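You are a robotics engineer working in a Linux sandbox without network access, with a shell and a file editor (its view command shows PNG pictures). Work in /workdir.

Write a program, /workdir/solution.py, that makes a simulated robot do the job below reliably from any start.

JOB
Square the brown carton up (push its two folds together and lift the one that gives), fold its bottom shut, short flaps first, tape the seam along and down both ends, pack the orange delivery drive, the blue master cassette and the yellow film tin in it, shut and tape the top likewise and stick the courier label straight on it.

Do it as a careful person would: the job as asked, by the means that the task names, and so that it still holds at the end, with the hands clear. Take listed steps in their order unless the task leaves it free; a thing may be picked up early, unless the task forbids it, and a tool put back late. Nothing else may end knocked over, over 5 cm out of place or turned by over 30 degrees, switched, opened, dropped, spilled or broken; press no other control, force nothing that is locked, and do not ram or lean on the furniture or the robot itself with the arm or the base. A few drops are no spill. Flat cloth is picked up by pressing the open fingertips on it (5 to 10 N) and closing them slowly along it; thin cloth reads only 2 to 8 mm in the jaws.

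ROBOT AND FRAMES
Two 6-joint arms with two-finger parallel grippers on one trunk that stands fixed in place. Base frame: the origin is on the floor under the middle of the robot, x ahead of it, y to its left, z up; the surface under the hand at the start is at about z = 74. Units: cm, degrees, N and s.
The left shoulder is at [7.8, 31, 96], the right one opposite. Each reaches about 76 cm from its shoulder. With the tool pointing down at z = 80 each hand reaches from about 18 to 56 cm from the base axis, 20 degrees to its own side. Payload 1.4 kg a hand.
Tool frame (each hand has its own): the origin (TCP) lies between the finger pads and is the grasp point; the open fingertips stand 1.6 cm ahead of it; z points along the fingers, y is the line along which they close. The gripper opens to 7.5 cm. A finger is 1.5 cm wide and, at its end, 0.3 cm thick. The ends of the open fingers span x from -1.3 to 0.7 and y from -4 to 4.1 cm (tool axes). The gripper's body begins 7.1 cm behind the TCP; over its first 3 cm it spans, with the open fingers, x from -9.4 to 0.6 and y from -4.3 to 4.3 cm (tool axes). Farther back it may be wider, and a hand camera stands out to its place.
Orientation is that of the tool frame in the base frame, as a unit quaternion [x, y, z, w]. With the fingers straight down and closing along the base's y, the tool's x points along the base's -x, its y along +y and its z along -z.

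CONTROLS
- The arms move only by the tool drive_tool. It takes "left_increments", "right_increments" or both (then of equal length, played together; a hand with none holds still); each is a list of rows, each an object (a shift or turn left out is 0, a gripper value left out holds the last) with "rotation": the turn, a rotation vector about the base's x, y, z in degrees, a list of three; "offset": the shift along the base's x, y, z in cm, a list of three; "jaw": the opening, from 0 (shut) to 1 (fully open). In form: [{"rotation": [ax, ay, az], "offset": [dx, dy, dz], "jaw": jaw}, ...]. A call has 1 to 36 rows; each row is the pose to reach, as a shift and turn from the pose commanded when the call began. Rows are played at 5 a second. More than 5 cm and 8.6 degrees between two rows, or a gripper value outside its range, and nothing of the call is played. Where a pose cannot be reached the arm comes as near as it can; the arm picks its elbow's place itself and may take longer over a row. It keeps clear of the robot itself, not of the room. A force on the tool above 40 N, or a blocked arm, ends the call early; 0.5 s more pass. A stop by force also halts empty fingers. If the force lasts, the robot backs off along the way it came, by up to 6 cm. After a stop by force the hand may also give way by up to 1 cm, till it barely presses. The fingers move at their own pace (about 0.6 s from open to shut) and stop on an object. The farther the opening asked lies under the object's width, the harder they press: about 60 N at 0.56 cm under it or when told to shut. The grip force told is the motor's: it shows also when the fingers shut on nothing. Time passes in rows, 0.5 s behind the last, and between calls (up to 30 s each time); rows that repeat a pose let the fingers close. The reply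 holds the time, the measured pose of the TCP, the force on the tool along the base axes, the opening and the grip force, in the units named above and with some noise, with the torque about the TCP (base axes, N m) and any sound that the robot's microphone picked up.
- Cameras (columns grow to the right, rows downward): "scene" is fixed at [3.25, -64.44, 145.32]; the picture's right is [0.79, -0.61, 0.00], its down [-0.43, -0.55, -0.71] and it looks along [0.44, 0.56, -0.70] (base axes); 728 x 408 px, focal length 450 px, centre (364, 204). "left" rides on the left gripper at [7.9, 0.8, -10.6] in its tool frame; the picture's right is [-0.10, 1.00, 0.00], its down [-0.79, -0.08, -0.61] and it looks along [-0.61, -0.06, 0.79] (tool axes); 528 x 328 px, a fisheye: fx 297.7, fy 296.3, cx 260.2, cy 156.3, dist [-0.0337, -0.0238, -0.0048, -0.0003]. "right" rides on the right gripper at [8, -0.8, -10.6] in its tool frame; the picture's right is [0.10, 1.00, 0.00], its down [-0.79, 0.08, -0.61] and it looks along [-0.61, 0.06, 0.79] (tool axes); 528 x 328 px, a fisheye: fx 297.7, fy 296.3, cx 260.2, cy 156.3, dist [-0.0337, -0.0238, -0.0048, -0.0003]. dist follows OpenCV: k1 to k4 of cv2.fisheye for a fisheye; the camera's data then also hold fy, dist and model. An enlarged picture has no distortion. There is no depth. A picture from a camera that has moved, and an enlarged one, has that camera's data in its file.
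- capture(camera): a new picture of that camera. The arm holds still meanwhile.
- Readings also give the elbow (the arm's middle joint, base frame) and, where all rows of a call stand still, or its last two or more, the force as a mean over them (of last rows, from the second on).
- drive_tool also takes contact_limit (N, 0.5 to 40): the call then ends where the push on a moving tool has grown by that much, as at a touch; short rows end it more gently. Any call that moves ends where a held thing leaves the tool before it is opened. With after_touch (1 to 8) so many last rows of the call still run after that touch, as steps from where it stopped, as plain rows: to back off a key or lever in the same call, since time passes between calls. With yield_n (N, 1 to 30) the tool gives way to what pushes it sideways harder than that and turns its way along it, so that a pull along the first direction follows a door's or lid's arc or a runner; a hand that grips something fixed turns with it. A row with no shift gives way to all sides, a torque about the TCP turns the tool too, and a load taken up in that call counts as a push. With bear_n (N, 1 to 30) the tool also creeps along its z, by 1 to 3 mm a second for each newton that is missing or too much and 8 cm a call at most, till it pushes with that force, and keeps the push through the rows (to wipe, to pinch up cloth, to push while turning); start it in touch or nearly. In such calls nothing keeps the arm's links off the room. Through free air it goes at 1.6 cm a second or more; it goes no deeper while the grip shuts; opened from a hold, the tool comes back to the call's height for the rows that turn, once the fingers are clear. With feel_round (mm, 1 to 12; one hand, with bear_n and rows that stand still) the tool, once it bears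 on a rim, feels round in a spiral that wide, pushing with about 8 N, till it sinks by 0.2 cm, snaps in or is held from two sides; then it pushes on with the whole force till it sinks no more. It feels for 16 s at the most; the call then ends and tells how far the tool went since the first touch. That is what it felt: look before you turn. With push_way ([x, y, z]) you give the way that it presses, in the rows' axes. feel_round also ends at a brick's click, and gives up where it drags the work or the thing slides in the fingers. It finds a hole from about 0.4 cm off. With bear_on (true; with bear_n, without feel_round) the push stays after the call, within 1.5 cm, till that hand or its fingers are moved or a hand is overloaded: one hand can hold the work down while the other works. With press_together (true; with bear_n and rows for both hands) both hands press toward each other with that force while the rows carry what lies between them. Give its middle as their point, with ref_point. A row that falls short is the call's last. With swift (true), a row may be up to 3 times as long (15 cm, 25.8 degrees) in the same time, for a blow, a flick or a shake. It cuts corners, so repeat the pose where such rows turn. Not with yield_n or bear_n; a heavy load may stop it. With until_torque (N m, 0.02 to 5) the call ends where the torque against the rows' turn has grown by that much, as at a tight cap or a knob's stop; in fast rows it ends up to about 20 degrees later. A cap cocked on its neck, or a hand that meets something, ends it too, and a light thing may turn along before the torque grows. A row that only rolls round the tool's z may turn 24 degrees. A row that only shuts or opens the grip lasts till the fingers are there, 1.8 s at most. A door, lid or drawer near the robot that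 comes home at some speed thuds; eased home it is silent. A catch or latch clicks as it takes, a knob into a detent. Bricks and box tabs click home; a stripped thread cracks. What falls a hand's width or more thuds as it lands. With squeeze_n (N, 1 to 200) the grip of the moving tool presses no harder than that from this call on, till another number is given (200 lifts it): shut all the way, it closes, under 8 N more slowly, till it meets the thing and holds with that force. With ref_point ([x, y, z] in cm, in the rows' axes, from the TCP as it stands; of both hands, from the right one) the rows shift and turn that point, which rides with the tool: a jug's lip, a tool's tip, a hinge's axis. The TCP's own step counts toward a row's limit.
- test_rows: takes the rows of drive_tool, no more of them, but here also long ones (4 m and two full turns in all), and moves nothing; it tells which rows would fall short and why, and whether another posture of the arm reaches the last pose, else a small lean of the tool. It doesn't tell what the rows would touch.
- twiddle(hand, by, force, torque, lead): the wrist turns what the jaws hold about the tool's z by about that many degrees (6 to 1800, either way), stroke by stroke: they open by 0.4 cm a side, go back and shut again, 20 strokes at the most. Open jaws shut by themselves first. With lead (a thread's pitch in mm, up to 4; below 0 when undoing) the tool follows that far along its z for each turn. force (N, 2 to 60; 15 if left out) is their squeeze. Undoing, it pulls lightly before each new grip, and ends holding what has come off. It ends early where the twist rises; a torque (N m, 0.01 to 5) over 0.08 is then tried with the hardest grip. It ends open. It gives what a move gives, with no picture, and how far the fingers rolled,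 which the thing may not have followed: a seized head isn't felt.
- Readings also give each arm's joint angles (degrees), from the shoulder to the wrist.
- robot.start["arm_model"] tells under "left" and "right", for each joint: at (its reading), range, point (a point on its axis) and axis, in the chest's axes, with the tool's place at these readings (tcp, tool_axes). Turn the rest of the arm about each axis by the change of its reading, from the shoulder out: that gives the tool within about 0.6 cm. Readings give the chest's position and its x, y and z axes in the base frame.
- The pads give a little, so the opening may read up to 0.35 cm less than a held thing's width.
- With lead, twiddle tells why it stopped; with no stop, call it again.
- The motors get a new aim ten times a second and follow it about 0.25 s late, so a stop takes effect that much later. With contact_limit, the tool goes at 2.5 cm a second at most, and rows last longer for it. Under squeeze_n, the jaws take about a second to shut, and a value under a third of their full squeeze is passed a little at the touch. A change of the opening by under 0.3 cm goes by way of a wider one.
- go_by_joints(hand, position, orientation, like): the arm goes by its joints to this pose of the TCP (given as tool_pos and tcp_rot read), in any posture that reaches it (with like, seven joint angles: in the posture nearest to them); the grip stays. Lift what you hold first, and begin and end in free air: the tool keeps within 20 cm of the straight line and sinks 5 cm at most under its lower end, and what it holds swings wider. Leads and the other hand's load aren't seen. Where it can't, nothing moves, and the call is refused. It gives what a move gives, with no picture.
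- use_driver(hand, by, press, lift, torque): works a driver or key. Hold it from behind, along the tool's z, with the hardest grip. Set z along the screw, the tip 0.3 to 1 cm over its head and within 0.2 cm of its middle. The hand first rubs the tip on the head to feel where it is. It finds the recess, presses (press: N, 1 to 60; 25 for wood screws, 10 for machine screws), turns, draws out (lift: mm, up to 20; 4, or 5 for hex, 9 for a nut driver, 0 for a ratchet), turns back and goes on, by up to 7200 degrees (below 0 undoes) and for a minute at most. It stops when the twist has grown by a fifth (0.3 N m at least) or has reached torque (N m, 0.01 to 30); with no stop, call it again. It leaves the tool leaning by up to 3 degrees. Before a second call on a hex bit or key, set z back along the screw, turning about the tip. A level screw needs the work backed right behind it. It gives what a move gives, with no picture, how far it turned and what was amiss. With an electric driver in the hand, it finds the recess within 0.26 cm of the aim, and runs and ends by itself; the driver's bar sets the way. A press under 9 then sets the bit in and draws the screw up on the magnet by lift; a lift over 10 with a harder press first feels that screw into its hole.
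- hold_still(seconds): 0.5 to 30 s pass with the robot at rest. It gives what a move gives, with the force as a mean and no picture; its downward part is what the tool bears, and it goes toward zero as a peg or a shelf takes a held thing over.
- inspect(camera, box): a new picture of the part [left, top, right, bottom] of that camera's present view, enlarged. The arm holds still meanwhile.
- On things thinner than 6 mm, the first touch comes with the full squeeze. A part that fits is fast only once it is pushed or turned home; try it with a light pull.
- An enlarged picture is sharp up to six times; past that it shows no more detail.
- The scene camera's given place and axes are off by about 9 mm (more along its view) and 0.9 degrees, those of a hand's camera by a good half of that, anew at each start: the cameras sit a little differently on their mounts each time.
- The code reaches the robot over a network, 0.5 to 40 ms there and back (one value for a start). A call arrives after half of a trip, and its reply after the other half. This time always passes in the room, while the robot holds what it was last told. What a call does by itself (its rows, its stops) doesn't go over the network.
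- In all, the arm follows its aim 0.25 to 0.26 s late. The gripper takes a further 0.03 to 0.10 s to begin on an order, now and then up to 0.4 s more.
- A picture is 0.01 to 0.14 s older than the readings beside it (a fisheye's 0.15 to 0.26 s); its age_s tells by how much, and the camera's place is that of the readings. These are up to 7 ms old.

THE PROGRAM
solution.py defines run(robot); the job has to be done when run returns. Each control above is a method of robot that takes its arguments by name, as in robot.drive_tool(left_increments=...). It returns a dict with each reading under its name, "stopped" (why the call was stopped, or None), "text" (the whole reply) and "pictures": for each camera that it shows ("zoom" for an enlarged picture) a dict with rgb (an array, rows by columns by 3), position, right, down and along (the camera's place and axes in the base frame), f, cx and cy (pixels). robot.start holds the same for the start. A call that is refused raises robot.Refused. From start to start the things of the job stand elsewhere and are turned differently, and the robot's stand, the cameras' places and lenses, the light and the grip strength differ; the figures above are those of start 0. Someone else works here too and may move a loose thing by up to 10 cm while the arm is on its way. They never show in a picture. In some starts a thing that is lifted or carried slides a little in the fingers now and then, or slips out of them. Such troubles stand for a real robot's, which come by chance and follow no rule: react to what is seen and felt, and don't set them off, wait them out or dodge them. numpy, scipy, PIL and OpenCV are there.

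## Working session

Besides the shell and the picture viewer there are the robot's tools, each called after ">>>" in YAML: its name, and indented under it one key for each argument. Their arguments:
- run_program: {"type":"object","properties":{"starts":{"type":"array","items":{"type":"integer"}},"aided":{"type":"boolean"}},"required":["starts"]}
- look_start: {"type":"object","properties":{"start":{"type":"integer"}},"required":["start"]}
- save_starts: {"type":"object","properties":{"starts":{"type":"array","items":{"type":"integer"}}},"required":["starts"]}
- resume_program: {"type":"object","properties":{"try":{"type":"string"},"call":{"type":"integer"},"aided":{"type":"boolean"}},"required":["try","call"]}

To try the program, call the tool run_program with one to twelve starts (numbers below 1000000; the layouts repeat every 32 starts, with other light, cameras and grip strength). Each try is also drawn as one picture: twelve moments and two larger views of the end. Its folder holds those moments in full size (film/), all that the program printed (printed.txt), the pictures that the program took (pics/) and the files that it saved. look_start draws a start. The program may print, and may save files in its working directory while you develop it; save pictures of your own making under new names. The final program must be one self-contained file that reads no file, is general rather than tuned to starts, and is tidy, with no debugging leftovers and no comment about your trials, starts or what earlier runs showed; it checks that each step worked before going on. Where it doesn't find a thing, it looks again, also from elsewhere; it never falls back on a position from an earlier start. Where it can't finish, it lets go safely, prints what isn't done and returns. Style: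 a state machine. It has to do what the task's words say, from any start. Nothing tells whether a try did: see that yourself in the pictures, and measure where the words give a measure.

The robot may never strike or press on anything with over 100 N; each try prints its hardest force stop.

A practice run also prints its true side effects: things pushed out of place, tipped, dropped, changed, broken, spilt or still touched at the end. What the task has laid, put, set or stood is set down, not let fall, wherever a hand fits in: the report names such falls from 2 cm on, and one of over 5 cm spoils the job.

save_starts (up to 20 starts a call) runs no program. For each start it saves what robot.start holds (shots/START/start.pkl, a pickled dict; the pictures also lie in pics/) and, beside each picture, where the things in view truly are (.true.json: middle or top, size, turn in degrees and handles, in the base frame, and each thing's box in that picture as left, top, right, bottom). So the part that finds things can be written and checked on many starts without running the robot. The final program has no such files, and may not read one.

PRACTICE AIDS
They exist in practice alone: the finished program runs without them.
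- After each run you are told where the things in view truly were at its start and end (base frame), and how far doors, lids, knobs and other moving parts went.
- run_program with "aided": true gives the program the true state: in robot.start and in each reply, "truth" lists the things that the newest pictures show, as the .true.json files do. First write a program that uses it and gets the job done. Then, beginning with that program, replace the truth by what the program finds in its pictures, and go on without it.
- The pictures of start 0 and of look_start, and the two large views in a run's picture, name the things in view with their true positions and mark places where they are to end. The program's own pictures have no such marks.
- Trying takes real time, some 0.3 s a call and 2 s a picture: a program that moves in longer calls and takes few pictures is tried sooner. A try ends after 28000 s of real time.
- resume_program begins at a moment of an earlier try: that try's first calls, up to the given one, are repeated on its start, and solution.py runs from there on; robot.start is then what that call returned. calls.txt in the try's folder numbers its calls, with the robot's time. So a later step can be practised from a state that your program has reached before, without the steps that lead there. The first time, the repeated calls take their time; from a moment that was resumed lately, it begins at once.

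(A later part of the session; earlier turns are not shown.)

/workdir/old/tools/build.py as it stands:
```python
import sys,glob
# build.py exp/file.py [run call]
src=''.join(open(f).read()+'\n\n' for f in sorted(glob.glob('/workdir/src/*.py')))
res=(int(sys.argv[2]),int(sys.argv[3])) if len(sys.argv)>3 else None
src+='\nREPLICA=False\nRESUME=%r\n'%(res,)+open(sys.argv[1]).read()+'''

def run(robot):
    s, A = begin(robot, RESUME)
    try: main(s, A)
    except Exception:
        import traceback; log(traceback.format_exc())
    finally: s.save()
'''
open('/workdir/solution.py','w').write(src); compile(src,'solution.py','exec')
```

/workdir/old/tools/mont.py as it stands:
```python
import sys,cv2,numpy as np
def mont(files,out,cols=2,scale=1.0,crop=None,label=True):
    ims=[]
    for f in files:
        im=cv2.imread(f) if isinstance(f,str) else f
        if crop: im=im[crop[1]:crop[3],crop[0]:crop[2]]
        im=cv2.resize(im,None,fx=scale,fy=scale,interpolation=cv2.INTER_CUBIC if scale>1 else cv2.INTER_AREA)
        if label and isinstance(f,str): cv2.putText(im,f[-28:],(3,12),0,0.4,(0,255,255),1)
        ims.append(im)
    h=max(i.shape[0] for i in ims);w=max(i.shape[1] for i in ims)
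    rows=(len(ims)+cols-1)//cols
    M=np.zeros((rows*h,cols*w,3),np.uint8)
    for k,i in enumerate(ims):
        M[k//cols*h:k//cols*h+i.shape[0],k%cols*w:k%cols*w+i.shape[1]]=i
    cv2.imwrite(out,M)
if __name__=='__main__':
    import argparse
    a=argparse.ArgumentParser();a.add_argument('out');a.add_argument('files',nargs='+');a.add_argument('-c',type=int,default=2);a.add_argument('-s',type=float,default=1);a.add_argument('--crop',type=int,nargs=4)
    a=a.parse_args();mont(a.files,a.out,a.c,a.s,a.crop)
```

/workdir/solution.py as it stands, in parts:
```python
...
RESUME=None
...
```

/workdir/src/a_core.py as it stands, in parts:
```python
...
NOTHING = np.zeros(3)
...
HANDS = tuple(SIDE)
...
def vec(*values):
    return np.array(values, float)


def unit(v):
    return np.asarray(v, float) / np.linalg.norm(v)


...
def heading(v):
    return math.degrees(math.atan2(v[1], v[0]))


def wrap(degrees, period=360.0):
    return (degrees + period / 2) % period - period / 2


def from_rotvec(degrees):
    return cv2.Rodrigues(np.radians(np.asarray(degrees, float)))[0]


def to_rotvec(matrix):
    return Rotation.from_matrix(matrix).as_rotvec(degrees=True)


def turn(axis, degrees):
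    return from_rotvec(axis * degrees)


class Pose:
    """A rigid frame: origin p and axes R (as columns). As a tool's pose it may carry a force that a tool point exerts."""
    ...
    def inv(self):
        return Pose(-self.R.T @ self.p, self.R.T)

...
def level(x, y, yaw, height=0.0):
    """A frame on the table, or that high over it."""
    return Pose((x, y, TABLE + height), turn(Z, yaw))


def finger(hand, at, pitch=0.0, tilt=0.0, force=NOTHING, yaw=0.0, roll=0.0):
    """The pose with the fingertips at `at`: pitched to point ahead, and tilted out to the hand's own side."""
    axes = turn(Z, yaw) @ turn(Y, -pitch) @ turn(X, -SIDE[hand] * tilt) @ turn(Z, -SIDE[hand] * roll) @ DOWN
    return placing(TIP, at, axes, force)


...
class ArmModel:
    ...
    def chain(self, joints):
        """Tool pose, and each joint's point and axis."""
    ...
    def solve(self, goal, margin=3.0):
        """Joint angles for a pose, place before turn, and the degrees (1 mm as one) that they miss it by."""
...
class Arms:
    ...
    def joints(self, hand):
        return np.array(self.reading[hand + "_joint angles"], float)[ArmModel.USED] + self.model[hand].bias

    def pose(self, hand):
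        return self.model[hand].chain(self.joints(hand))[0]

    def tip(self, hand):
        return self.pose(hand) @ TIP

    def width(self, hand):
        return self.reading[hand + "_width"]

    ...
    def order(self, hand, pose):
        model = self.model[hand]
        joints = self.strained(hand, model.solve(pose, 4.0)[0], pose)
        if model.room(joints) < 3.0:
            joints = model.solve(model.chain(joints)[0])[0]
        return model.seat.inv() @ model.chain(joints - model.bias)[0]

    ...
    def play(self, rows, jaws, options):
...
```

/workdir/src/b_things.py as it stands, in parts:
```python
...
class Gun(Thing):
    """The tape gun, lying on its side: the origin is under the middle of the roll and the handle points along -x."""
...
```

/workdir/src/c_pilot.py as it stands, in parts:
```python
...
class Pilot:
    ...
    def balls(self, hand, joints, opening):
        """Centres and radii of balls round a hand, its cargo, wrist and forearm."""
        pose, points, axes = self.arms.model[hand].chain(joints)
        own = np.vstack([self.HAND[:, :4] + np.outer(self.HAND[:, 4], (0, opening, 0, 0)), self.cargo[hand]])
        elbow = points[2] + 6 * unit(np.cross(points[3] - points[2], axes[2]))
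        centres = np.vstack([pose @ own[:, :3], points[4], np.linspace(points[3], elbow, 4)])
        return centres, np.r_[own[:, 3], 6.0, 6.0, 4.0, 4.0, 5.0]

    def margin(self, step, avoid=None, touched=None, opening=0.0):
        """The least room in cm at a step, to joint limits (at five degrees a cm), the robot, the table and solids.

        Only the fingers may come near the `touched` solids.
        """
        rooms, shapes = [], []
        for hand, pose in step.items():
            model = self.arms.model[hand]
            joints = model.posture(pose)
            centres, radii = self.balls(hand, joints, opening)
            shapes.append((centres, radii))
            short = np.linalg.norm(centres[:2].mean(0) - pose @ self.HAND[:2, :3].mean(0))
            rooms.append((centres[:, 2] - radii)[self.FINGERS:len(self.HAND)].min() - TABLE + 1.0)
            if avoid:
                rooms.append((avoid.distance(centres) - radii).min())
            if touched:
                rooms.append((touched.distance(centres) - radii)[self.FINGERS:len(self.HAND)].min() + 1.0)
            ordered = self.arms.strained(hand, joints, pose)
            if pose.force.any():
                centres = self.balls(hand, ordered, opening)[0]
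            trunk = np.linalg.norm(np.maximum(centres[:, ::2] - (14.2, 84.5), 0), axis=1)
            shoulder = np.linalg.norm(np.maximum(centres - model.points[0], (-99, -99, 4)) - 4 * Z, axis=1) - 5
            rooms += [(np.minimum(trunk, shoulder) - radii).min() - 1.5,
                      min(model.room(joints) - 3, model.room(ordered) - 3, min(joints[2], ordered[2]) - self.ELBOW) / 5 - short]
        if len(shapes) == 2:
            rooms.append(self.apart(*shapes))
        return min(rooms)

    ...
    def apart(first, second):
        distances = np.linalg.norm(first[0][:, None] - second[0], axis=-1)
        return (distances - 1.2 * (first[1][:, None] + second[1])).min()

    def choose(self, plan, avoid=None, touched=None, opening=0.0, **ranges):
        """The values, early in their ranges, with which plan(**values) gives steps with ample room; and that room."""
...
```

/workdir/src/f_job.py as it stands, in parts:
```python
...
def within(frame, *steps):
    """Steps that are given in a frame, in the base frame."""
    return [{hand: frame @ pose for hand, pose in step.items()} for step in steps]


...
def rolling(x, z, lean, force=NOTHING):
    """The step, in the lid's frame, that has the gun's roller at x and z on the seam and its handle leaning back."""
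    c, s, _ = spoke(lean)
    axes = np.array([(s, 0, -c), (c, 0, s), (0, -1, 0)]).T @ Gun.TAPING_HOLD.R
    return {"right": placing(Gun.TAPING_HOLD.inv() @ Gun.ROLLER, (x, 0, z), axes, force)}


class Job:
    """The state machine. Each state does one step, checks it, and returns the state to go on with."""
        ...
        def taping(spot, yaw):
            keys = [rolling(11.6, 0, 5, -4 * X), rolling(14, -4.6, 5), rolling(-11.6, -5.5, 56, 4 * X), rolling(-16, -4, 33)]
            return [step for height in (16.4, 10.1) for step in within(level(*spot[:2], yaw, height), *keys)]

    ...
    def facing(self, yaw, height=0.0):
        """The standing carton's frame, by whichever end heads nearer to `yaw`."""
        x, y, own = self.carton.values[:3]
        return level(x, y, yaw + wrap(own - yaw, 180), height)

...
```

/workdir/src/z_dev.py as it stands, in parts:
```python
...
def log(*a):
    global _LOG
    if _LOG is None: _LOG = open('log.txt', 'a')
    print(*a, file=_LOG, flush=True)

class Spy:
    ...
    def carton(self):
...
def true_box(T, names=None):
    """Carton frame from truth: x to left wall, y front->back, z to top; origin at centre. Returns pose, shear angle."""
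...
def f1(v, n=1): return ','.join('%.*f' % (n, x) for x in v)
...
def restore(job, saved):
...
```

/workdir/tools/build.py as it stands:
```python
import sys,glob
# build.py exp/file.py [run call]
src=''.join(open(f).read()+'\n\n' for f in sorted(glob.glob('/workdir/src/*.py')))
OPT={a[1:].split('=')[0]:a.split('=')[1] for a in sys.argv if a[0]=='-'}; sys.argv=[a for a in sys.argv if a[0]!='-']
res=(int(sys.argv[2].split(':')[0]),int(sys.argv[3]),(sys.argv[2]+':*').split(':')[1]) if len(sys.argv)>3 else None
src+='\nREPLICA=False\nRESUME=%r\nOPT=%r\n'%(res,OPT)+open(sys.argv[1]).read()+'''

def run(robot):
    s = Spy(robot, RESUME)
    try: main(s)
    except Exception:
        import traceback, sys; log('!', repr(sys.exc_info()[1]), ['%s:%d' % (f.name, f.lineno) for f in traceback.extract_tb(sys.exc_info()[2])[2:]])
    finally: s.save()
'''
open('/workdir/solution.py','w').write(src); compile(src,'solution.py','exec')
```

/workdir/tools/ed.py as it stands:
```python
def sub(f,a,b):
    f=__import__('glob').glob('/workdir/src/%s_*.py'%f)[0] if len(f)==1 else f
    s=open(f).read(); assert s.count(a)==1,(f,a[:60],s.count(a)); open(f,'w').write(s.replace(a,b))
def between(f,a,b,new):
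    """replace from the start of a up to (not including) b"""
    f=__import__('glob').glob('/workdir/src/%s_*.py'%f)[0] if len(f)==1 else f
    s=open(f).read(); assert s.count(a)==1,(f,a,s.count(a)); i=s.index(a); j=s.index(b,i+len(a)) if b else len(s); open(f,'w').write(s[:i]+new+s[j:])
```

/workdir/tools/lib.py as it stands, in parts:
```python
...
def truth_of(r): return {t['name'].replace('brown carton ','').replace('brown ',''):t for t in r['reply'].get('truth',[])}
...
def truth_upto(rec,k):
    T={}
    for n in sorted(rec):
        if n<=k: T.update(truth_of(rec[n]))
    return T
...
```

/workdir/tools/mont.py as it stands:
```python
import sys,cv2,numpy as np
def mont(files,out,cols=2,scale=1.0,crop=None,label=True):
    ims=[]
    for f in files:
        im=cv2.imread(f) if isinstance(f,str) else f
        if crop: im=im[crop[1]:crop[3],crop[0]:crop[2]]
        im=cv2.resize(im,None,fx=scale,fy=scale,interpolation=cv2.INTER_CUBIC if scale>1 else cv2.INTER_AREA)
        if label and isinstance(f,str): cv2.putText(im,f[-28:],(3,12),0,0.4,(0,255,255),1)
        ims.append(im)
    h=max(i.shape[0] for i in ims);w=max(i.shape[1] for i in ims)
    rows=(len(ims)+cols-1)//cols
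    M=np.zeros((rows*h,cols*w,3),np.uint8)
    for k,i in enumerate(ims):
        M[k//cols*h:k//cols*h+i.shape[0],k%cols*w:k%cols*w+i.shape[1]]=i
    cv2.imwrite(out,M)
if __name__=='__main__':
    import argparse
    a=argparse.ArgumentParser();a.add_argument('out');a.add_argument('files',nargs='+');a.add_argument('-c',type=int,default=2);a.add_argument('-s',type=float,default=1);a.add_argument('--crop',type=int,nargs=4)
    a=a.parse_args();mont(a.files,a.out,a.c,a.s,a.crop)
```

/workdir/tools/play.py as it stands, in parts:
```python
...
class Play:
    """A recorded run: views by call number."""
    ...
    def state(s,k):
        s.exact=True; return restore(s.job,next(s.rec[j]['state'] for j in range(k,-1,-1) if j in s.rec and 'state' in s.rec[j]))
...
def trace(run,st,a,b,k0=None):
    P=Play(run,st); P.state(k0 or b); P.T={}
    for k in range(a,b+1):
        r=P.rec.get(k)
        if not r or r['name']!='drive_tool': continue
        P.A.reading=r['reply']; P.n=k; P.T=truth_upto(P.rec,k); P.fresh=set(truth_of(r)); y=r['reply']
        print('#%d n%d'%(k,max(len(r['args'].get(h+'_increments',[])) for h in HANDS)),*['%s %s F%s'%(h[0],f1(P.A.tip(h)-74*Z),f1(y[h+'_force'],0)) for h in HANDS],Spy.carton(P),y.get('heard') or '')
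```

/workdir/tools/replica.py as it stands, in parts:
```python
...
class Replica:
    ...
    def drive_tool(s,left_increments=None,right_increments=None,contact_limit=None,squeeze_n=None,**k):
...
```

```bash
cd /workdir && cat tools/play.py | head -60; python3 -c "
import sys; sys.path.insert(0,'tools')
from play import *
trace(58,2,131,142); print(); trace(58,11,124,134); print(); trace(58,5,193,213)"
```

```text
exec(open('/workdir/tools/lib.py').read())
class Play:
    """A recorded run: views by call number."""
    def __init__(s,run,st):
        s.key=(run,st); s.rec=load_rec(s.key); s.start=dict(s.rec[0]['reply']); d=rundir(s.key)
        s.start['pictures']={c:dict(p,rgb=cv2.imread(next(f for f in (d+'/my/000_%s.png'%c,'/workdir/shots/%d/pics/000_%s.png'%(st,c)) if os.path.exists(f)))[:,:,::-1].copy()) for c,p in s.start['pictures'].items()}
        s.job=Job(s); s.E=s.job.eyes; s.A=s.job.arms; s.first=[s.E.view(c,p) for c,p in s.start['pictures'].items()]
        s.shots=[k for k,r in s.rec.items() if r['name'] in('capture','inspect')]; s.at=0
    def view(s,k):
        s.A.reading=next(s.rec[j]['reply'] for j in range(k,-1,-1) if j in s.rec and 'left_tool_pos' in s.rec[j]['reply'])
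        return s.E.view(s.rec[k]['args']['camera'],load_pic(s.key,k,s.rec))
    def truth(s,thing,k=9999):
        T=truth_upto(s.rec,k); T['label0']=next(truth_of(r)['courier label'] for r in s.rec.values() if 'courier label' in truth_of(r))
        return true_values(T,set(truth_of(s.rec[k])) if k in s.rec else T,thing)
    def state(s,k):
        s.exact=True; return restore(s.job,next(s.rec[j]['state'] for j in range(k,-1,-1) if j in s.rec and 'state' in s.rec[j]))
    def feed(s):
        def look(cams):
            out=[s.view(k) for k in s.shots[s.at:s.at+len(cams)]]; s.at+=len(cams); return out
        s.E.look=look; s.job.pilot.go=lambda *a,**k:None
def show(s,parts,txt='',size=200):
    V=s.view; im=V.rgb[:,:,::-1].copy(); im[V.seen==0]//=2; k=size/im.shape[0]; im=cv2.resize(im,None,fx=k,fy=k,interpolation=cv2.INTER_AREA)
    for (_,ch),col in zip(s.patches,((0,255,0),(255,0,255))):
        m=cv2.resize(s.silhouette(parts,ch,s.shift)[0],im.shape[1::-1]); cv2.drawContours(im,cv2.findContours(m,cv2.RETR_LIST,cv2.CHAIN_APPROX_NONE)[0],-1,col,1)
    cv2.putText(im,txt,(2,12),0,.45,(0,255,255)); return im
KEEP=[]; _refine=refine
def refine(sightings,shape,*a,**k):
    r=_refine(sightings,shape,*a,**k); KEEP.append((sightings,shape(r[0]),r[1])); return r
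def trace(run,st,a,b,k0=None):
    P=Play(run,st); P.state(k0 or b); P.T={}
    for k in range(a,b+1):
        r=P.rec.get(k)
        if not r or r['name']!='drive_tool': continue
        P.A.reading=r['reply']; P.n=k; P.T=truth_upto(P.rec,k); P.fresh=set(truth_of(r)); y=r['reply']
        print('#%d n%d'%(k,max(len(r['args'].get(h+'_increments',[])) for h in HANDS)),*['%s %s F%s'%(h[0],f1(P.A.tip(h)-74*Z),f1(y[h+'_force'],0)) for h in HANDS],Spy.carton(P),y.get('heard') or '')
#132 n9 l 33.8,1.9,6.7 F0,-0,0 r 30.6,-24.4,22.6 F1,-1,0 box 41.9,-12.1,79.1 y-1 r-0 p90 th47 top 0/0/1?/0 
#133 n8 l 33.8,1.9,6.7 F-0,-1,1 r 34.3,-31.0,7.0 F1,-0,2 box 41.9,-12.1,79.1 y-1 r-0 p90 th47 top 0/0/1?/0 
#134 n29 l 34.3,3.2,6.0 F-0,3,2 r 34.4,-16.8,10.1 F-1,-4,2 box 42.5,-7.3,81.2 y-3 r-1 p89 th90 bot 6/6/1/1 top 0/0/1?/0 
#135 n19 l 35.9,6.9,22.8 F-1,0,-1 r 40.7,-11.9,23.0 F-1,0,-0 box 46.0,-0.6,85.4 y-26 r0 p180 th56 bot 0/1/1/1 top 1/0/1?/0 
#136 n13 l 39.6,4.2,17.1 F-0,2,4 r 44.8,-10.2,15.8 F0,-2,2 box 48.7,-1.7,85.4 y-4 r0 p180 th46 bot -1/4/5/-1 top 1/0/1?/0 
#137 n8 l 39.0,12.1,20.7 F0,-0,-2 r 44.9,-17.5,20.6 F-5,-0,-2 box 48.4,-1.5,85.4 y-7 r-0 p180 th45 bot -1/1/1/-1 top 1/0/1?/0 
#138 n7 l 28.0,9.5,24.9 F1,-0,1 r 44.8,-17.7,20.6 F1,1,-0 box 48.4,-1.5,85.4 y-7 r-0 p180 th45 bot -1/1/1/-1 top 1?/0/1?/0 
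#139 n6 l 27.9,9.5,24.9 F1,-0,0 r 28.2,-13.4,24.9 F1,-1,-1 box 48.4,-1.5,85.4 y-7 r-0 p180 th45 bot -1/1/1/-1 top 1/0/1?/0 

#125 n9 l 33.1,9.5,6.9 F1,0,3 r 26.7,-16.3,19.7 F1,-0,-0 box 42.2,-4.6,79.3 y-1 r-0 p90 th49 bot 0/0/1/0 
#126 n7 l 33.1,9.5,6.9 F0,-1,1 r 34.0,-22.7,7.6 F-0,0,3 box 42.2,-4.6,79.3 y-1 r-0 p90 th49 bot 0/0/1/0 
#127 n29 l 33.5,10.5,6.4 F-0,1,-1 r 34.0,-9.1,10.4 F2,-3,-1 box 42.5,-0.2,81.1 y-4 r-1 p89 th92 bot 4/5/0/0 
#128 n19 l 34.6,7.4,22.8 F-0,4,-1 r 41.0,-12.2,22.8 F-1,-2,0 box 37.2,-3.0,88.9 y3 r-3 p-178 th88 bot 6/5/0/0 
#129 n13 l 38.2,4.3,17.7 F-1,4,5 r 44.6,-9.7,16.7 F-4,-4,5 box 41.1,-2.9,85.4 y3 r-0 p180 th88 bot 68/75/0/-2 top 0/0/0/1 
#130 n8 l 37.6,12.3,21.1 F-2,0,-1 r 44.7,-17.4,20.7 F4,0,1 box 40.8,-2.9,85.4 y5 r0 p180 th84 bot 32/44/0/-1 
#131 n7 l 26.7,9.6,25.3 F1,-0,-1 r 44.7,-17.4,20.7 F-0,1,-0 box 40.8,-2.9,85.4 y5 r0 p180 th84 bot 32/44/0/-1 
#132 n6 l 26.7,9.5,25.3 F1,-1,0 r 28.0,-13.2,24.9 F2,2,1 box 40.8,-2.9,85.4 y5 r0 p180 th84 bot 32/44/0/-1 

#194 n1 l 36.7,-0.2,16.2 F0,0,20 r 45.9,-45.0,10.0 F3,-2,-1 box 42.2,-2.9,85.4 y58 r0 p180 th87 bot 100/100/90/90 top 1/0/0/1 
#195 n6 l 36.8,-0.2,16.2 F0,0,21 r 45.9,-45.3,1.5 F-1,-0,0 box 42.2,-2.9,85.4 y58 r0 p180 th87 bot 100/100/90/90 top 1/0/0/1 
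#196 n1 l 36.8,-0.2,16.2 F1,0,20 r 46.0,-45.3,1.6 F-0,0,1 box 42.2,-2.9,85.4 y58 r0 p180 th87 bot 100/100/90/90 top 1/0/0/1 
#197 n6 l 36.8,-0.2,16.2 F-1,0,21 r 46.1,-45.1,10.3 F-1,2,-6 box 42.2,-2.9,85.4 y58 r0 p180 th87 bot 100/100/90/90 top 1/0/0/1 
#198 n32 l 36.7,-0.2,16.2 F0,0,21 r 56.8,-10.3,31.0 F6,1,-2 box 42.2,-2.9,85.4 y58 r0 p180 th87 bot 100/100/90/90 top 1/0/0/1 
#199 n2 l 36.7,-0.1,16.1 F-0,0,21 r 56.1,-9.9,31.8 F6,1,-3 box 42.2,-2.9,85.4 y58 r0 p180 th87 bot 100/100/90/90 top 1/0/0/1 
#200 n2 l 36.7,-0.1,16.1 F1,-1,21 r 54.1,-8.8,31.5 F1,0,-4 box 42.2,-2.9,85.4 y58 r0 p180 th87 bot 100/100/90/90 top 1/0/0/1 
#201 n1 l 36.7,-0.1,16.1 F1,-0,21 r 53.9,-8.7,31.7 F2,-1,-3 box 42.2,-2.9,85.4 y58 r0 p180 th87 bot 100/100/90/90 top 1/0/0/1 
#202 n2 l 36.7,-0.1,16.1 F0,0,21 r 53.8,-8.8,33.3 F-1,-1,-6 box 42.2,-2.9,85.4 y58 r0 p180 th87 bot 100/100/90/90 top 1/0/0/1 
#203 n2 l 36.7,-0.1,16.1 F0,-0,21 r 53.9,-8.6,34.6 F-0,-2,-5 box 42.2,-2.9,85.4 y58 r0 p180 th87 bot 100/100/90/90 top 1/0/0/1 
#204 n2 l 36.7,-0.1,16.1 F0,1,21 r 53.9,-8.5,36.1 F-3,-2,-8 box 42.2,-2.9,85.4 y58 r0 p180 th87 bot 100/100/90/90 top 1/0/0/1 
#205 n1 l 36.7,-0.1,16.1 F1,-1,20 r 54.0,-8.6,36.5 F-5,-2,-8 box 42.2,-2.9,85.4 y58 r0 p180 th87 bot 100/100/90/90 top 1/0/0/1 
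#206 n3 l 36.7,-0.1,16.1 F-0,-1,20 r 53.0,-7.8,38.0 F-4,-0,-8 box 42.2,-2.9,85.4 y58 r0 p180 th87 bot 100/100/90/90 top 1/0/0/1 
#207 n2 l 36.7,-0.1,16.1 F-0,-1,21 r 51.8,-7.4,38.7 F3,1,-2 box 42.2,-2.9,85.4 y58 r0 p180 th87 bot 100/100/90/90 top 1/0/0/1 
#208 n2 l 36.7,-0.1,16.1 F0,-1,21 r 51.3,-7.2,37.7 F2,-0,2 box 42.2,-2.9,85.4 y58 r0 p180 th87 bot 100/100/90/90 top 1/0/0/1 rip
#209 n2 l 36.7,-0.1,16.1 F1,0,22 r 50.5,-6.6,37.7 F3,-1,6 box 42.2,-2.9,85.4 y58 r0 p180 th87 bot 100/100/90/90 top 1/0/0/1 
#210 n3 l 36.7,-0.1,16.1 F0,0,21 r 49.9,-6.0,37.7 F1,-1,3 box 42.2,-2.9,85.4 y58 r0 p180 th87 bot 100/100/90/90 top 1/0/0/1 
#211 n1 l 36.7,-0.1,16.1 F1,0,22 r 49.0,-5.2,37.8 F2,0,4 box 42.2,-2.9,85.4 y58 r0 p180 th87 bot 100/100/90/90 top 1/0/0/1 
#212 n2 l 36.7,-0.1,16.1 F1,-0,21 r 47.1,-3.8,37.9 F2,0,4 box 42.2,-2.9,85.4 y58 r0 p180 th87 bot 100/100/90/90 top 1/0/0/1 
#213 n9 l 38.2,0.6,20.4 F0,-1,-1 r 47.1,-3.8,37.8 F2,0,4 box 42.2,-2.9,85.4 y58 r0 p180 th87 bot 99/100/88/90 top 1/0/0/1 
```

```bash
cd /workdir && grep -c rip runs/058_start11/log.txt; grep rip runs/058_start11/log.txt | tr -d '\n'; ls runs/058_start11/my | tail -2; python3 tools/mont.py tmp/a.png runs/058_start11/my/222_scene.png runs/058_start5/my/214_scene.png -c 2 -s 0.75
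```

```text
9
  #207 heard: rip  #210 heard: rip  #214 heard: rip  #215 heard: rip  #216 heard: rip  #217 heard: rip  #218 heard: rip  #219 heard: rip  #220 heard: rip191_right.png
222_scene.png
```

View /workdir/tmp/a.png

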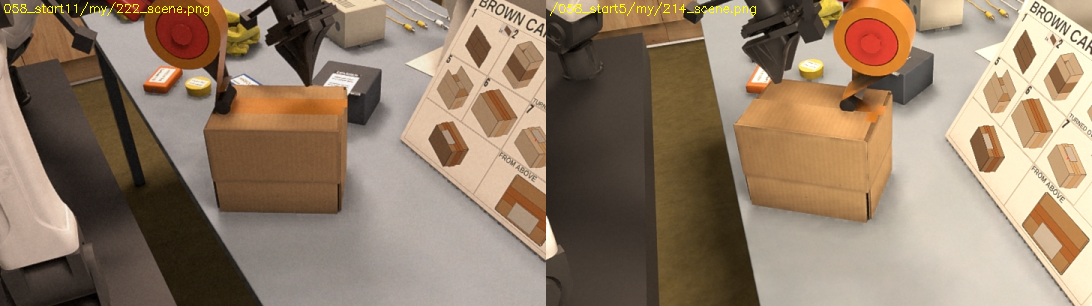

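```bash
cd /workdir && cat >> tools/play.py <<'E'
def guntrace(run,st,a,b):
    P=Play(run,st); P.state(b)
    for k in range(a,b+1):
        r=P.rec.get(k)
        if not r or r['name']!='drive_tool' or 'red tape gun' not in truth_of(r): continue
        A=P.A; A.reading=r['reply']; T=truth_upto(P.rec,k); g=T['red tape gun']; c=np.array(g['centre']); E=A.pose('right')@Gun.TAPING_HOLD.inv()
        B,_=true_box(T); B=Pose(B.p+4.98*Z,turn(Z,wrap(heading(B.R[:,0])-30,180)+30)); d=E.R.T@(c-g['handles'][0])
        R=Rotation.align_vectors([unit(c-g['handles'][0])],[E.R@unit(vec(9.35,1.75,0))])[0].as_matrix()@E.R
        print('#%d'%k,'read',f1(B.inv()@(E@Gun.ROLLER)),'true',f1(B.inv()@(c+R@vec(14.1,-5,0))),'handle',f1(E.inv()@g['handles'][0]),'dir %.1f %.1f'%(heading(d)-10.6,heading(d[::2])),'w%.2f'%A.width('right'),'g%.0f'%r['reply']['right_grip_force'],r['reply'].get('heard') or '')
E
python3 -c "
import sys; sys.path.insert(0,'tools')
from play import *
guntrace(58,5,195,212); print(); guntrace(58,11,193,220)"
```

```text
#195 read 35.2,-15.9,-13.6 true 35.2,-14.8,-13.5 handle -11.8,-2.7,2.8 dir 1.1 0.6 w5.97 g0 
#196 read 35.3,-15.8,-13.4 true 35.3,-14.9,-13.5 handle -11.9,-2.8,2.7 dir 1.1 0.3 w2.17 g59 
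#197 read 35.2,-15.6,-4.5 true 35.1,-14.8,-4.8 handle -12.1,-2.8,2.5 dir 1.4 0.3 w2.17 g60 
#198 read 14.4,-0.3,-5.4 true 14.7,1.5,-5.6 handle -12.5,-2.3,2.3 dir 0.1 -3.4 w2.17 g59 
#199 read 13.8,0.1,-4.7 true 14.3,1.7,-4.9 handle -12.5,-2.3,2.4 dir 0.4 -2.9 w2.17 g59 
#200 read 11.2,-0.3,-4.9 true 11.9,1.4,-5.1 handle -12.5,-2.3,2.4 dir 1.1 -3.2 w2.17 g58 
#201 read 10.9,-0.3,-4.7 true 11.7,1.2,-4.9 handle -12.6,-2.1,2.4 dir 0.9 -2.7 w2.17 g59 
#202 read 10.9,-0.4,-3.1 true 11.7,1.1,-3.2 handle -12.7,-2.1,2.4 dir 0.7 -2.8 w2.17 g59 
#203 read 10.9,0.0,-1.8 true 11.7,1.7,-1.9 handle -12.6,-2.1,2.5 dir 0.8 -3.2 w2.17 g59 
#204 read 10.8,0.1,-0.4 true 11.6,1.7,-0.5 handle -12.6,-2.1,2.5 dir 0.7 -3.1 w2.17 g59 
#205 read 11.0,0.0,0.1 true 11.7,1.8,-0.0 handle -12.6,-2.3,2.4 dir 0.9 -3.4 w2.17 g59 
#206 read 10.7,0.1,1.5 true 11.2,2.0,1.3 handle -12.5,-2.4,2.4 dir 0.6 -3.6 w2.17 g59 
#207 read 9.6,-0.2,2.3 true 10.0,1.5,2.0 handle -12.5,-2.4,2.4 dir 0.5 -3.1 w2.17 g59 
#208 read 9.1,-0.4,1.3 true 9.9,1.3,1.2 handle -12.6,-2.4,2.4 dir 1.2 -3.3 w2.17 g59 rip
#209 read 9.0,-0.5,1.2 true 9.8,1.3,1.2 handle -12.7,-2.3,2.4 dir 1.1 -3.6 w2.17 g59 
#210 read 8.9,-0.4,1.3 true 9.7,1.3,1.2 handle -12.6,-2.3,2.4 dir 1.0 -3.1 w2.17 g59 
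#211 read 6.9,0.1,1.3 true 7.8,1.8,1.3 handle -12.6,-2.3,2.3 dir 1.3 -2.9 w2.17 g59 
#212 read 4.5,0.4,1.4 true 5.2,2.2,1.3 handle -12.5,-2.3,2.4 dir 1.0 -3.4 w2.17 g59 

#193 read 39.1,-19.2,-14.1 true 39.2,-19.0,-13.6 handle -12.6,-2.7,3.0 dir -0.0 1.0 w5.98 g0 
#194 read 38.9,-19.0,-14.2 true 39.1,-19.0,-13.6 handle -12.7,-2.8,3.1 dir 0.2 1.0 w2.17 g57 
#195 read 39.0,-18.8,-5.3 true 39.0,-18.9,-5.0 handle -12.8,-2.8,2.9 dir 0.4 0.8 w2.17 g57 
#196 read 14.1,-0.2,-5.8 true 14.2,-0.9,-5.8 handle -12.8,-2.4,3.4 dir -0.1 0.7 w2.17 g57 
#197 read 13.7,0.2,-4.8 true 14.0,-0.4,-4.7 handle -12.7,-2.5,3.3 dir 0.4 0.8 w2.17 g57 
#198 read 13.4,0.2,-5.0 true 13.7,-0.4,-4.9 handle -12.8,-2.6,3.3 dir 0.7 0.6 w2.17 g57 
#199 read 11.3,0.3,-5.3 true 11.7,-0.4,-5.4 handle -12.7,-2.5,3.3 dir 0.8 0.8 w2.17 g57 
#200 read 11.0,0.4,-4.9 true 11.7,-0.5,-5.0 handle -12.7,-2.3,3.3 dir 1.0 1.0 w2.17 g57 
#201 read 11.0,0.2,-3.4 true 11.6,-0.5,-3.4 handle -12.8,-2.4,3.3 dir 1.0 0.7 w2.17 g57 
#202 read 10.9,0.4,-1.5 true 11.7,-0.4,-1.5 handle -12.8,-2.4,3.4 dir 1.3 0.7 w2.17 g57 
#203 read 10.9,0.3,-0.9 true 11.6,-0.4,-0.9 handle -12.8,-2.4,3.4 dir 1.1 0.6 w2.17 g57 
#204 read 11.3,0.4,-0.4 true 11.5,-0.3,-0.4 handle -12.8,-2.6,3.3 dir 0.6 0.6 w2.17 g57 
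#205 read 11.0,0.7,1.6 true 11.1,0.2,1.5 handle -12.8,-2.6,3.3 dir 0.4 0.2 w2.17 g57 
#206 read 9.2,0.3,1.8 true 9.4,-0.3,1.7 handle -12.6,-2.6,3.4 dir 0.5 0.4 w2.17 g57 
#207 read 9.1,0.3,1.1 true 9.4,-0.3,1.2 handle -12.8,-2.5,3.4 dir 0.5 0.2 w2.17 g57 rip
#208 read 8.9,0.0,1.0 true 9.1,-0.4,1.2 handle -13.0,-2.6,3.3 dir 0.3 -0.1 w2.17 g57 
#209 read 8.1,0.5,1.0 true 8.4,0.0,1.2 handle -12.9,-2.6,3.3 dir 0.9 0.1 w2.17 g57 
#210 read 7.3,0.5,1.0 true 7.8,-0.1,1.2 handle -12.9,-2.5,3.3 dir 1.2 0.6 w2.17 g57 rip
#211 read 4.9,0.5,1.1 true 5.1,0.1,1.2 handle -12.9,-2.6,3.3 dir 0.5 0.0 w2.17 g57 
#212 read 4.8,0.5,1.1 true 5.1,0.0,1.2 handle -12.9,-2.5,3.3 dir 0.6 0.1 w2.17 g56 
#213 read 4.8,0.5,1.1 true 5.2,-0.1,1.2 handle -12.9,-2.5,3.2 dir 0.9 0.6 w2.17 g57 
#214 read 2.4,0.4,1.2 true 2.7,-0.1,1.3 handle -12.7,-2.7,3.2 dir 0.9 0.3 w2.17 g57 rip
#215 read 0.9,0.5,1.2 true 1.1,-0.0,1.3 handle -12.8,-2.6,3.3 dir 0.8 0.2 w2.17 g57 rip
#216 read -1.2,0.6,1.2 true -0.9,0.1,1.2 handle -12.6,-2.7,3.3 dir 0.9 0.3 w2.17 g58 rip
#217 read -3.1,0.7,1.2 true -2.7,0.2,1.2 handle -12.7,-2.7,3.3 dir 1.0 0.2 w2.17 g57 rip
#218 read -5.2,0.5,1.3 true -4.8,-0.0,1.2 handle -12.5,-2.9,3.3 dir 1.4 0.3 w2.17 g57 rip
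#219 read -7.1,0.5,1.2 true -6.8,0.1,1.2 handle -12.6,-3.0,3.3 dir 1.6 0.0 w2.17 g57 rip
#220 read -8.6,0.3,1.2 true -8.1,-0.1,1.3 handle -12.5,-3.0,3.2 dir 2.0 0.1 w2.17 g57 rip
```

```bash
cd /workdir && cat > tmp/t.py <<'E'
import sys; sys.path.insert(0,'tools')
from play import *
def gaps(job,J,W):
    a,b=[job.pilot.balls(h,J[h],W[h]) for h in HANDS]; D=np.linalg.norm(a[0][:,None]-b[0],axis=-1)-a[1][:,None]-b[1]
    o=np.dstack(np.unravel_index(np.argsort(D.ravel())[:3],D.shape))[0]
    return ' '.join('%d-%d:%.1f'%(i,j,D[i,j]) for i,j in o)+' apart %.1f'%job.pilot.apart(a,b)
for st,ks in((11,(211,212,213,219,220,221)),(5,(212,213))):
    P=Play(58,st); P.state(ks[0]); P.job.pilot.cargo['right']=np.empty((0,4))
    for h in HANDS: P.A.model[h].bias=np.zeros(6); P.A.model[h].seat=Pose()
    for k in ks:
        P.A.reading=P.rec[k]['reply']; print(st,k,gaps(P.job,{h:P.A.joints(h) for h in HANDS},{h:P.A.width(h) for h in HANDS}),[f1(P.A.joints(h),0) for h in HANDS])
E
python3 tmp/t.py; ls runs/058_start11/film | tail -3; python3 - <<'E'
import cv2
a=cv2.imread('/workdir/runs/058_start11/my/222_scene.png')[40:260,230:530]; b=cv2.imread('/workdir/runs/058_start5/my/214_scene.png')[40:260,230:530]
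cv2.imwrite('/workdir/tmp/a.png',cv2.resize(cv2.hconcat([a,b]),None,fx=1.7,fy=1.7,interpolation=cv2.INTER_CUBIC))
E
```

```text
11 211 15-4:3.4 15-8:3.5 15-2:4.1 apart 1.8 ['45,19,97,36,93,10', '27,9,80,34,70,-27']
11 212 15-10:2.2 15-6:2.8 15-4:3.1 apart 0.6 ['43,15,89,45,93,8', '27,9,80,34,70,-27']
11 213 7-0:10.1 11-0:10.9 7-2:11.1 apart 9.6 ['16,26,73,49,64,-42', '27,9,80,34,70,-27']
11 219 18-7:10.3 18-6:11.0 19-6:11.2 apart 9.1 ['16,26,73,49,64,-42', '75,-0,104,15,126,-31']
11 220 19-7:9.9 19-15:10.6 19-11:10.6 apart 8.4 ['16,26,73,49,64,-42', '83,5,105,11,137,-34']
11 221 19-7:4.4 19-11:4.9 18-7:5.4 apart 3.1 ['34,34,71,40,67,-35', '83,5,105,11,137,-34']
5 212 15-2:2.2 15-4:2.2 15-0:2.9 apart 0.6 ['45,23,91,42,94,8', '26,6,83,31,68,-26']
5 213 15-4:0.5 15-2:1.1 15-8:2.0 apart -1.1 ['43,22,84,49,94,7', '26,6,83,31,68,-26']
09_212s.png
10_261s.png
11_302s.png
```

View /workdir/tmp/a.png

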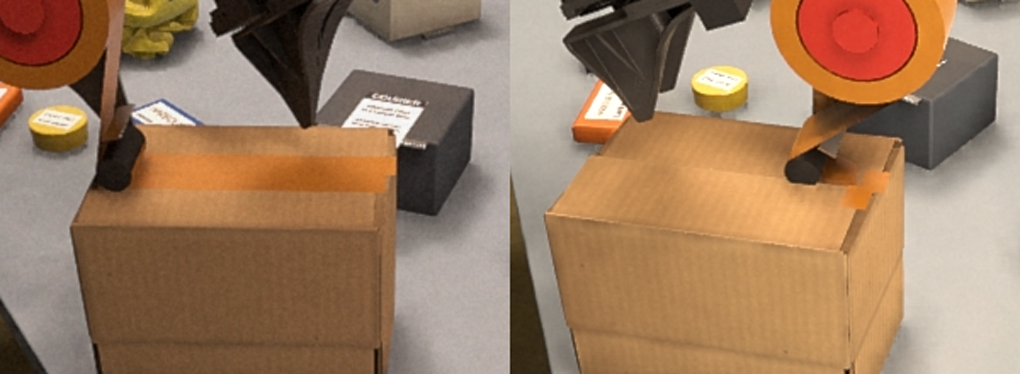

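```bash
cd /workdir
cat > tmp/t2.py <<'E'
exec(open('tmp/t.py').read().split('for st,ks')[0])
for st,k,roll in ((11,221,(-9,1.6,50,-6.5*Z)),(5,213,(5,1.4,10,-7*Z)),(11,212,(5,1.4,10,-7*Z))):
    P=Play(58,st); P.state(k); J=P.job; J.pilot.cargo['right']=np.empty((0,4)); lid=J.facing(0,J.carton.lid)
    sent=P.A.order('right',within(lid,rolling(*roll))[0]['right'])
    for h in HANDS: P.A.model[h].bias=np.zeros(6); P.A.model[h].seat=Pose()
    P.A.reading=P.rec[k]['reply']; q=P.A.model['right'].solve(sent)[0]
    print(st,gaps(J,{'left':P.A.joints('left'),'right':q},{h:P.A.width(h) for h in HANDS}),f1(q,0))
print(P.A.model['right'].low,P.A.model['right'].high)
E
python3 tmp/t2.py
```

```text
11 19-7:5.3 19-11:5.8 18-7:7.1 apart 3.9 85,4,108,8,138,-32
5 15-4:1.0 15-2:1.9 15-10:2.1 apart -0.6 26,6,85,33,69,-28
11 15-10:1.6 15-6:1.9 15-4:3.2 apart 0.0 27,6,85,34,71,-28
[-148.  -88.    2.  -88.    2. -118.] [173. 118. 175.  82. 178. 118.]
```

```bash
cd /workdir && cat > tmp/t2.py <<'E'
exec(open('tmp/t.py').read().split('for st,ks')[0])
P=Play(58,11); P.A.reading=P.rec[221]['reply']; J=P.job
S={}
for h in HANDS:
    pose,pts,ax=P.A.model[h].chain(P.A.joints(h)); c,r=J.pilot.balls(h,P.A.joints(h),P.A.width(h))
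    print(h,[f1(p,0) for p in pts],'| tip',f1(c[0],0),'heel',f1(c[7],0),'cam',f1(c[14],0),'b19',f1(c[19],0),'elbow',P.A.reading[h+'_elbow'],'axes',[f1(a) for a in ax[2:5]])
print(P.rec[221]['args']['left_increments'][7:])
E
python3 tmp/t2.py
```

```text
left ['6,30,92', '8,29,96', '20,21,118', '41,6,117', '47,2,113', '45,2,108'] | tip 48,-4,95 heel 47,-5,106 cam 43,11,98 b19 20,20,124 elbow [20.0, 20.49, 117.8] axes ['0.6,0.8,-0.0', '0.6,0.8,-0.0', '0.7,-0.5,0.6']
right ['6,-30,92', '6,-28,96', '7,-26,122', '10,-1,120', '11,7,119', '13,7,115'] | tip 25,11,107 heel 18,13,116 cam 18,-3,108 b19 7,-25,128 elbow [6.5, -25.9, 122.29] axes ['-1.0,0.1,0.0', '-1.0,0.1,-0.0', '-0.1,-0.5,-0.9']
[{'offset': [-3.569348847768971, -14.550939564568914, -3.1413451874605016], 'rotation': [-0.6072839814037289, 0.3802008132283342, -10.078938442073543], 'jaw': 0.0}, {'offset': [-4.0093092989569215, -15.225481019949065, -4.892838677281389], 'rotation': [-0.6875313509108764, 0.4413524386587829, -10.089336718063954], 'jaw': 0.0}, {'offset': [-4.5463388593461715, -15.655526632286984, -6.837682705539606], 'rotation': [-0.24487153046920165, 1.1180751206075141, -10.002103794495635], 'jaw': 0.0}, {'offset': [-5.889592091376905, -14.25907189061723, -10.0159177246382], 'rotation': [3.9593997099556275, 6.15164615589694, -9.275128477341518], 'jaw': 0.0}, {'offset': [-7.421070609484943, -12.727276654353348, -12.918079906999012], 'rotation': [8.229251657710082, 11.143354401121428, -8.64979092860558], 'jaw': 0.0}, {'offset': [-9.112544247468612, -11.080291258389664, -15.524618876830047], 'rotation': [12.558393015230386, 16.095640814362092, -8.130635980895553], 'jaw': 0.0}]
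```

View /workdir/runs/058_start11/film/11_302s.png

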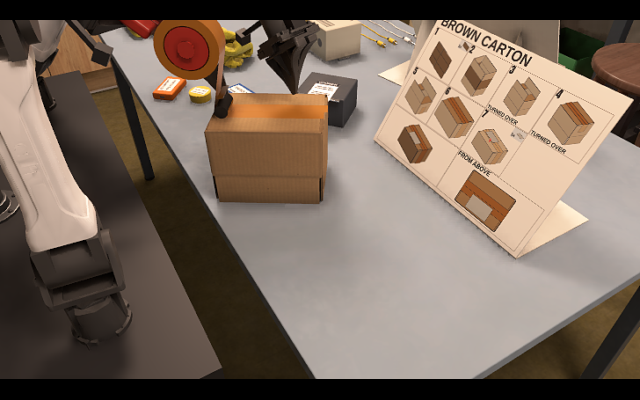

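```bash
cd /workdir && python3 - <<'E'
import sys; sys.path.insert(0,'tools')
from ed import *
sub('c','''its cargo, wrist and forearm."""''','''its cargo, upper arm, wrist and forearm."""''')
sub('c','''        centres = np.vstack([pose @ own[:, :3], points[4], np.linspace(points[3], elbow, 4)])
        return centres, np.r_[own[:, 3], 6.0, 6.0, 4.0, 4.0, 5.0]''','''        centres = np.vstack([pose @ own[:, :3], np.linspace(points[1], points[2], 5)[2:], points[4], np.linspace(points[3], elbow, 4)])
        return centres, np.r_[own[:, 3], 4.5, 4.5, 6.0, 6.0, 6.0, 4.0, 4.0, 5.0]''')
sub('c','''            shapes.append((centres, radii))
''','')
sub('c','''                centres = self.balls(hand, ordered, opening)[0]
''','''                centres = self.balls(hand, ordered, opening)[0]
            shapes.append((centres, radii))
''')
E
cat > tmp/t2.py <<'E'
import sys; sys.path.insert(0,'tools')
from play import *
P=Play(58,11); P.state(195); J=P.job; pl=J.pilot; pl.AMPLE=4
def m(lid,*st): return min(pl.margin(s,opening=3.6*0) for s in within(lid,*st))
for yaw in (-22,-28,-33,-40):
  for x,y in ((42,-3),(42,-9),(42,-14),(46,-5),(46,-11),(49,-8)):
    o=[]
    for h in (16.4,10.1):
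        lid=level(x,y,yaw,h)
        a=m(lid,rolling(11.6,0,5,-5.5*X),rolling(11.6,-4.6,5,-5.5*X),rolling(14,-4.6,5)); 
        ends=[rolling(-9,1.3,50,-6*Z),rolling(-13.4,-1,56),rolling(-11.6,-1,56,5*X),rolling(-11.6,-5.5,56,5*X),rolling(-16,-4,33)]
        b=m(lid,*ends)
        def steady(u,yaw,pitch,tilt): return within(lid,*({'left':finger('left',(u,v,z),pitch,tilt,-f*Z,yaw),**s} for s in ends for v,z,f in ((5,4,0),(3,.4,16))))
        c,r=pl.choose(steady,u=(2,5),yaw=(-30,0,30),pitch=(25,10),tilt=(30,40))
        o.append('%4.1f %4.1f %4.1f %-14s'%(a,b,r,f1(c.values(),0)))
    print(yaw,x,y,'|',' | '.join(o))
E
python3 tmp/t2.py
```

```text
-22 42 -3 |  2.9  2.0  2.0 2,0,25,40      |  3.2  2.1  2.0 2,-30,25,30   
-22 42 -9 |  3.2  1.5  1.5 2,0,25,30      |  3.2  1.6  1.6 2,0,25,30     
-22 42 -14 |  1.5  1.1  1.1 2,0,25,30      |  3.2  1.1  1.1 2,0,25,30     
-22 46 -5 | -3.6  1.9  1.8 2,0,25,30      |  3.5  2.0  2.0 2,0,25,40     
-22 46 -11 | -3.9  1.4 -0.6 2,0,25,40      |  3.4  1.5  1.5 2,0,25,30     
-22 49 -8 | -6.1  1.7 -2.4 2,30,10,40     |  0.2  1.8  0.7 2,0,25,30     
-28 42 -3 |  3.1  2.3  2.3 2,0,25,40      |  3.1  2.4  2.4 2,0,25,40     
-28 42 -9 |  3.0  1.8  1.8 2,0,25,40      |  3.0  1.9  1.9 2,0,25,40     
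-28 42 -14 |  3.1  1.4 -0.5 2,0,25,40      |  3.0  1.4  1.4 2,0,25,30     
-28 46 -5 |  1.3  2.1 -0.1 2,0,25,30      |  3.3  2.3  2.3 2,0,25,40     
-28 46 -11 |  1.2  1.7 -2.6 5,30,25,40     |  3.3  1.8 -0.2 2,0,25,30     
-28 49 -8 | -4.2  2.0 -2.6 5,30,25,40     |  3.3  2.1 -2.5 5,30,25,40    
-33 42 -3 |  2.9  2.5  1.8 2,0,25,40      |  2.9  2.6  2.2 2,0,25,40     
-33 42 -9 |  2.9  2.0  0.7 2,0,25,30      |  2.9  2.1  2.1 2,0,25,40     
-33 42 -14 |  2.9  1.6 -2.7 5,30,25,40     |  2.9  1.7  0.6 2,0,25,30     
-33 46 -5 |  3.2  2.4 -2.7 5,30,25,40     |  3.2  2.5  0.6 2,0,25,30     
-33 46 -11 |  3.2  1.9 -2.7 5,30,25,40     |  3.2  2.0 -2.6 5,30,25,40    
-33 49 -8 | -0.1  2.2 -2.6 5,30,25,40     |  3.4  2.3 -2.6 5,30,25,40    
-40 42 -3 |  2.8  2.8 -1.3 5,30,10,40     |  2.8  2.9 -2.2 2,0,25,40     
-40 42 -9 |  2.7  2.3 -2.7 5,30,25,40     |  2.7  2.5 -0.0 2,0,25,30     
-40 42 -14 |  2.7  2.0 -2.7 5,30,25,40     |  2.7  2.1 -2.7 5,30,25,40    
-40 46 -5 |  3.0  2.7 -3.3 5,30,25,40     |  3.0  2.8 -2.7 5,30,25,40    
-40 46 -11 |  3.0  2.2 -3.9 2,30,25,40     |  3.0  2.4 -2.7 5,30,25,40    
-40 49 -8 |  3.1  2.5 -3.8 2,30,25,40     |  3.2  2.6 -2.7 5,30,25,40    
```

```bash
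cd /workdir && cat > exp/s1.py <<'E'
# replay call N of the run in small pieces, logging the carton
def main(s):
    rec=pickle.load(open(glob.glob('/workdir/runs/%03d_start%s'%(RESUME[0],RESUME[2]))[0]+'/rec.pkl','rb')); a=next(r for r in rec if r['n']==RESUME[1]+1)['args']
    job=Job(s); restore(job,s.saved); n=len(a['left_increments']); k=int(OPT.get('k',2)); last={h:dict(offset=NOTHING,rotation=NOTHING) for h in HANDS}
    for i in range(0,n,k):
        call={h+'_increments':[dict(offset=(np.array(r['offset'])-last[h]['offset']).tolist(),rotation=to_rotvec(from_rotvec(r['rotation'])@from_rotvec(last[h]['rotation']).T).tolist()) for r in a[h+'_increments'][i:i+k]] for h in HANDS}
        last={h:a[h+'_increments'][i:i+k][-1] for h in HANDS}; job.arms.reading=s.drive_tool(**call); B,_=true_box(s.T,s.fresh)
        log(i+k,*[f1(B.inv()@job.arms.tip(h)) for h in HANDS],s.carton())
E
python3 tools/build.py exp/s1.py 58:2 134
```

```text
(no output)
```

>>> resume_program:
  try: "058_start2"
  call: 134
  aided: true

```text
start 2: the program ran to its end; ended at 179 s after 10 calls; force stops 0; side effects: cc carton right bottom is still touched; picture: runs/059_start2/film.png
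truly, at the start (base frame, cm): brown carton middle [39.4, -21.0, 74.2], turned -83.0 degrees; orange delivery drive middle [31.7, -2.7, 75.0], turned -84.0 degrees; brown carton inside top [35.2, -21.5, 80.8], turned -83.0 degrees; blue master cassette middle [40.3, -2.5, 74.8], turned -101.0 degrees; yellow film tin middle [49.2, -4.3, 75.0], turned 149.0 degrees; courier label middle [57.5, 8.2, 81.5], turned -79.0 degrees; brown carton left bottom flap middle [31.3, -18.4, 74.8], turned to 0.0 degrees (shut 90.0, open 0.0); brown carton front bottom flap middle [31.3, -22.0, 74.2], turned to 0.0 degrees (shut 90.0, open 0.0); brown carton left wall middle [39.0, -17.5, 74.8], turned to 2.0 degrees (shut 90.0, open 0.0); brown carton back bottom flap middle [32.8, -34.9, 75.0], turned to 0.0 degrees (shut 90.0, open 0.0); brown carton left top flap middle [46.7, -16.6, 74.8], turned to 0.0 degrees (shut 90.0, open 0.0); brown carton back wall middle [40.9, -33.9, 75.0], turned to 178.0 degrees (shut 90.0, open 0.0); brown carton front top flap middle [47.5, -20.1, 74.2], turned to 0.0 degrees (shut 90.0, open 0.0); yellow t-shirt middle [47.8, 46.3, 77.2], its own corners (two of the hem, then the upper outer ends) [[45.4, 43.6, 74.1], [46.4, 49.4, 74.1], [44.9, 55.4, 74.1], [52.4, 41.6, 74.1]], the middle of its top edge [49.0, 48.0, 79.8], 20% lying open; brown carton back top flap middle [49.0, -33.0, 75.0], turned to 0.0 degrees (shut 90.0, open 0.0); carton leaflet middle [71.7, -25.0, 87.3], turned -88.0 degrees
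truly, at the end (base frame, cm): brown carton middle [40.2, 1.5, 84.4], turned -99.0 degrees; orange delivery drive middle [32.2, 43.6, 75.0], turned -63.0 degrees; brown carton inside top [43.1, 2.2, 91.7], turned -99.0 degrees; blue master cassette middle [44.4, 34.0, 74.8], turned -66.0 degrees; yellow film tin middle [48.6, 23.5, 75.0], turned 105.0 degrees; courier label middle [57.5, 8.2, 82.0], turned -79.0 degrees; brown carton right bottom flap middle [38.5, -10.1, 95.9], turned to 2.0 degrees (shut 90.0, open 0.0); brown carton left bottom flap middle [41.6, 9.7, 93.1], turned to 0.1 degrees (shut 90.0, open 0.0); brown carton front bottom flap middle [35.6, 3.2, 90.9], turned to 1.4 degrees (shut 90.0, open 0.0); brown carton right wall middle [42.8, -11.7, 89.7], turned to 60.6 degrees (shut 90.0, open 0.0); brown carton back bottom flap middle [44.0, -3.5, 98.7], turned to 1.0 degrees (shut 90.0, open 0.0); brown carton back wall middle [48.7, -5.1, 92.2], turned to 119.4 degrees (shut 90.0, open 0.0); brown carton left wall middle [46.0, 8.2, 87.0], turned to 60.6 degrees (shut 90.0, open 0.0); brown carton right top flap middle [47.3, -13.3, 83.6], turned to -0.0 degrees (shut 90.0, open 0.0); brown carton back top flap middle [53.3, -6.8, 85.8], turned to -0.0 degrees (shut 90.0, open 0.0); brown carton left top flap middle [50.4, 6.5, 80.8], turned to 1.8 degrees (shut 90.0, open 0.0)
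truly, parts that move: brown carton left bottom flap turns from 90 (shut) to 0 (open) degrees: 0 at the start, 0 to 8.5 on the way, 0.1 at the end; brown carton front bottom flap turns from 90 (shut) to 0 (open) degrees: 0 at the start, 0 to 1.4 on the way, 1.4 at the end; brown carton left wall turns from 90 (shut) to 0 (open) degrees: 2 at the start, 2 to 103.9 on the way, 60.6 at the end; brown carton back bottom flap turns from 90 (shut) to 0 (open) degrees: 0 at the start, 0 to 1 on the way, 1 at the end; brown carton left top flap turns from 90 (shut) to 0 (open) degrees: 0 at the start, 0 to 5.9 on the way, 1.8 at the end; brown carton back wall turns from 90 (shut) to 0 (open) degrees: 178 at the start, 76.1 to 178 on the way, 119.4 at the end; brown carton front top flap turns from 90 (shut) to 0 (open) degrees: 0 at the start, 0 to 1.6 on the way, 1.6 at the end; brown carton back top flap turns from 90 (shut) to 0 (open) degrees: 0 at the start, 0 to 0 on the way, -0 at the end
```

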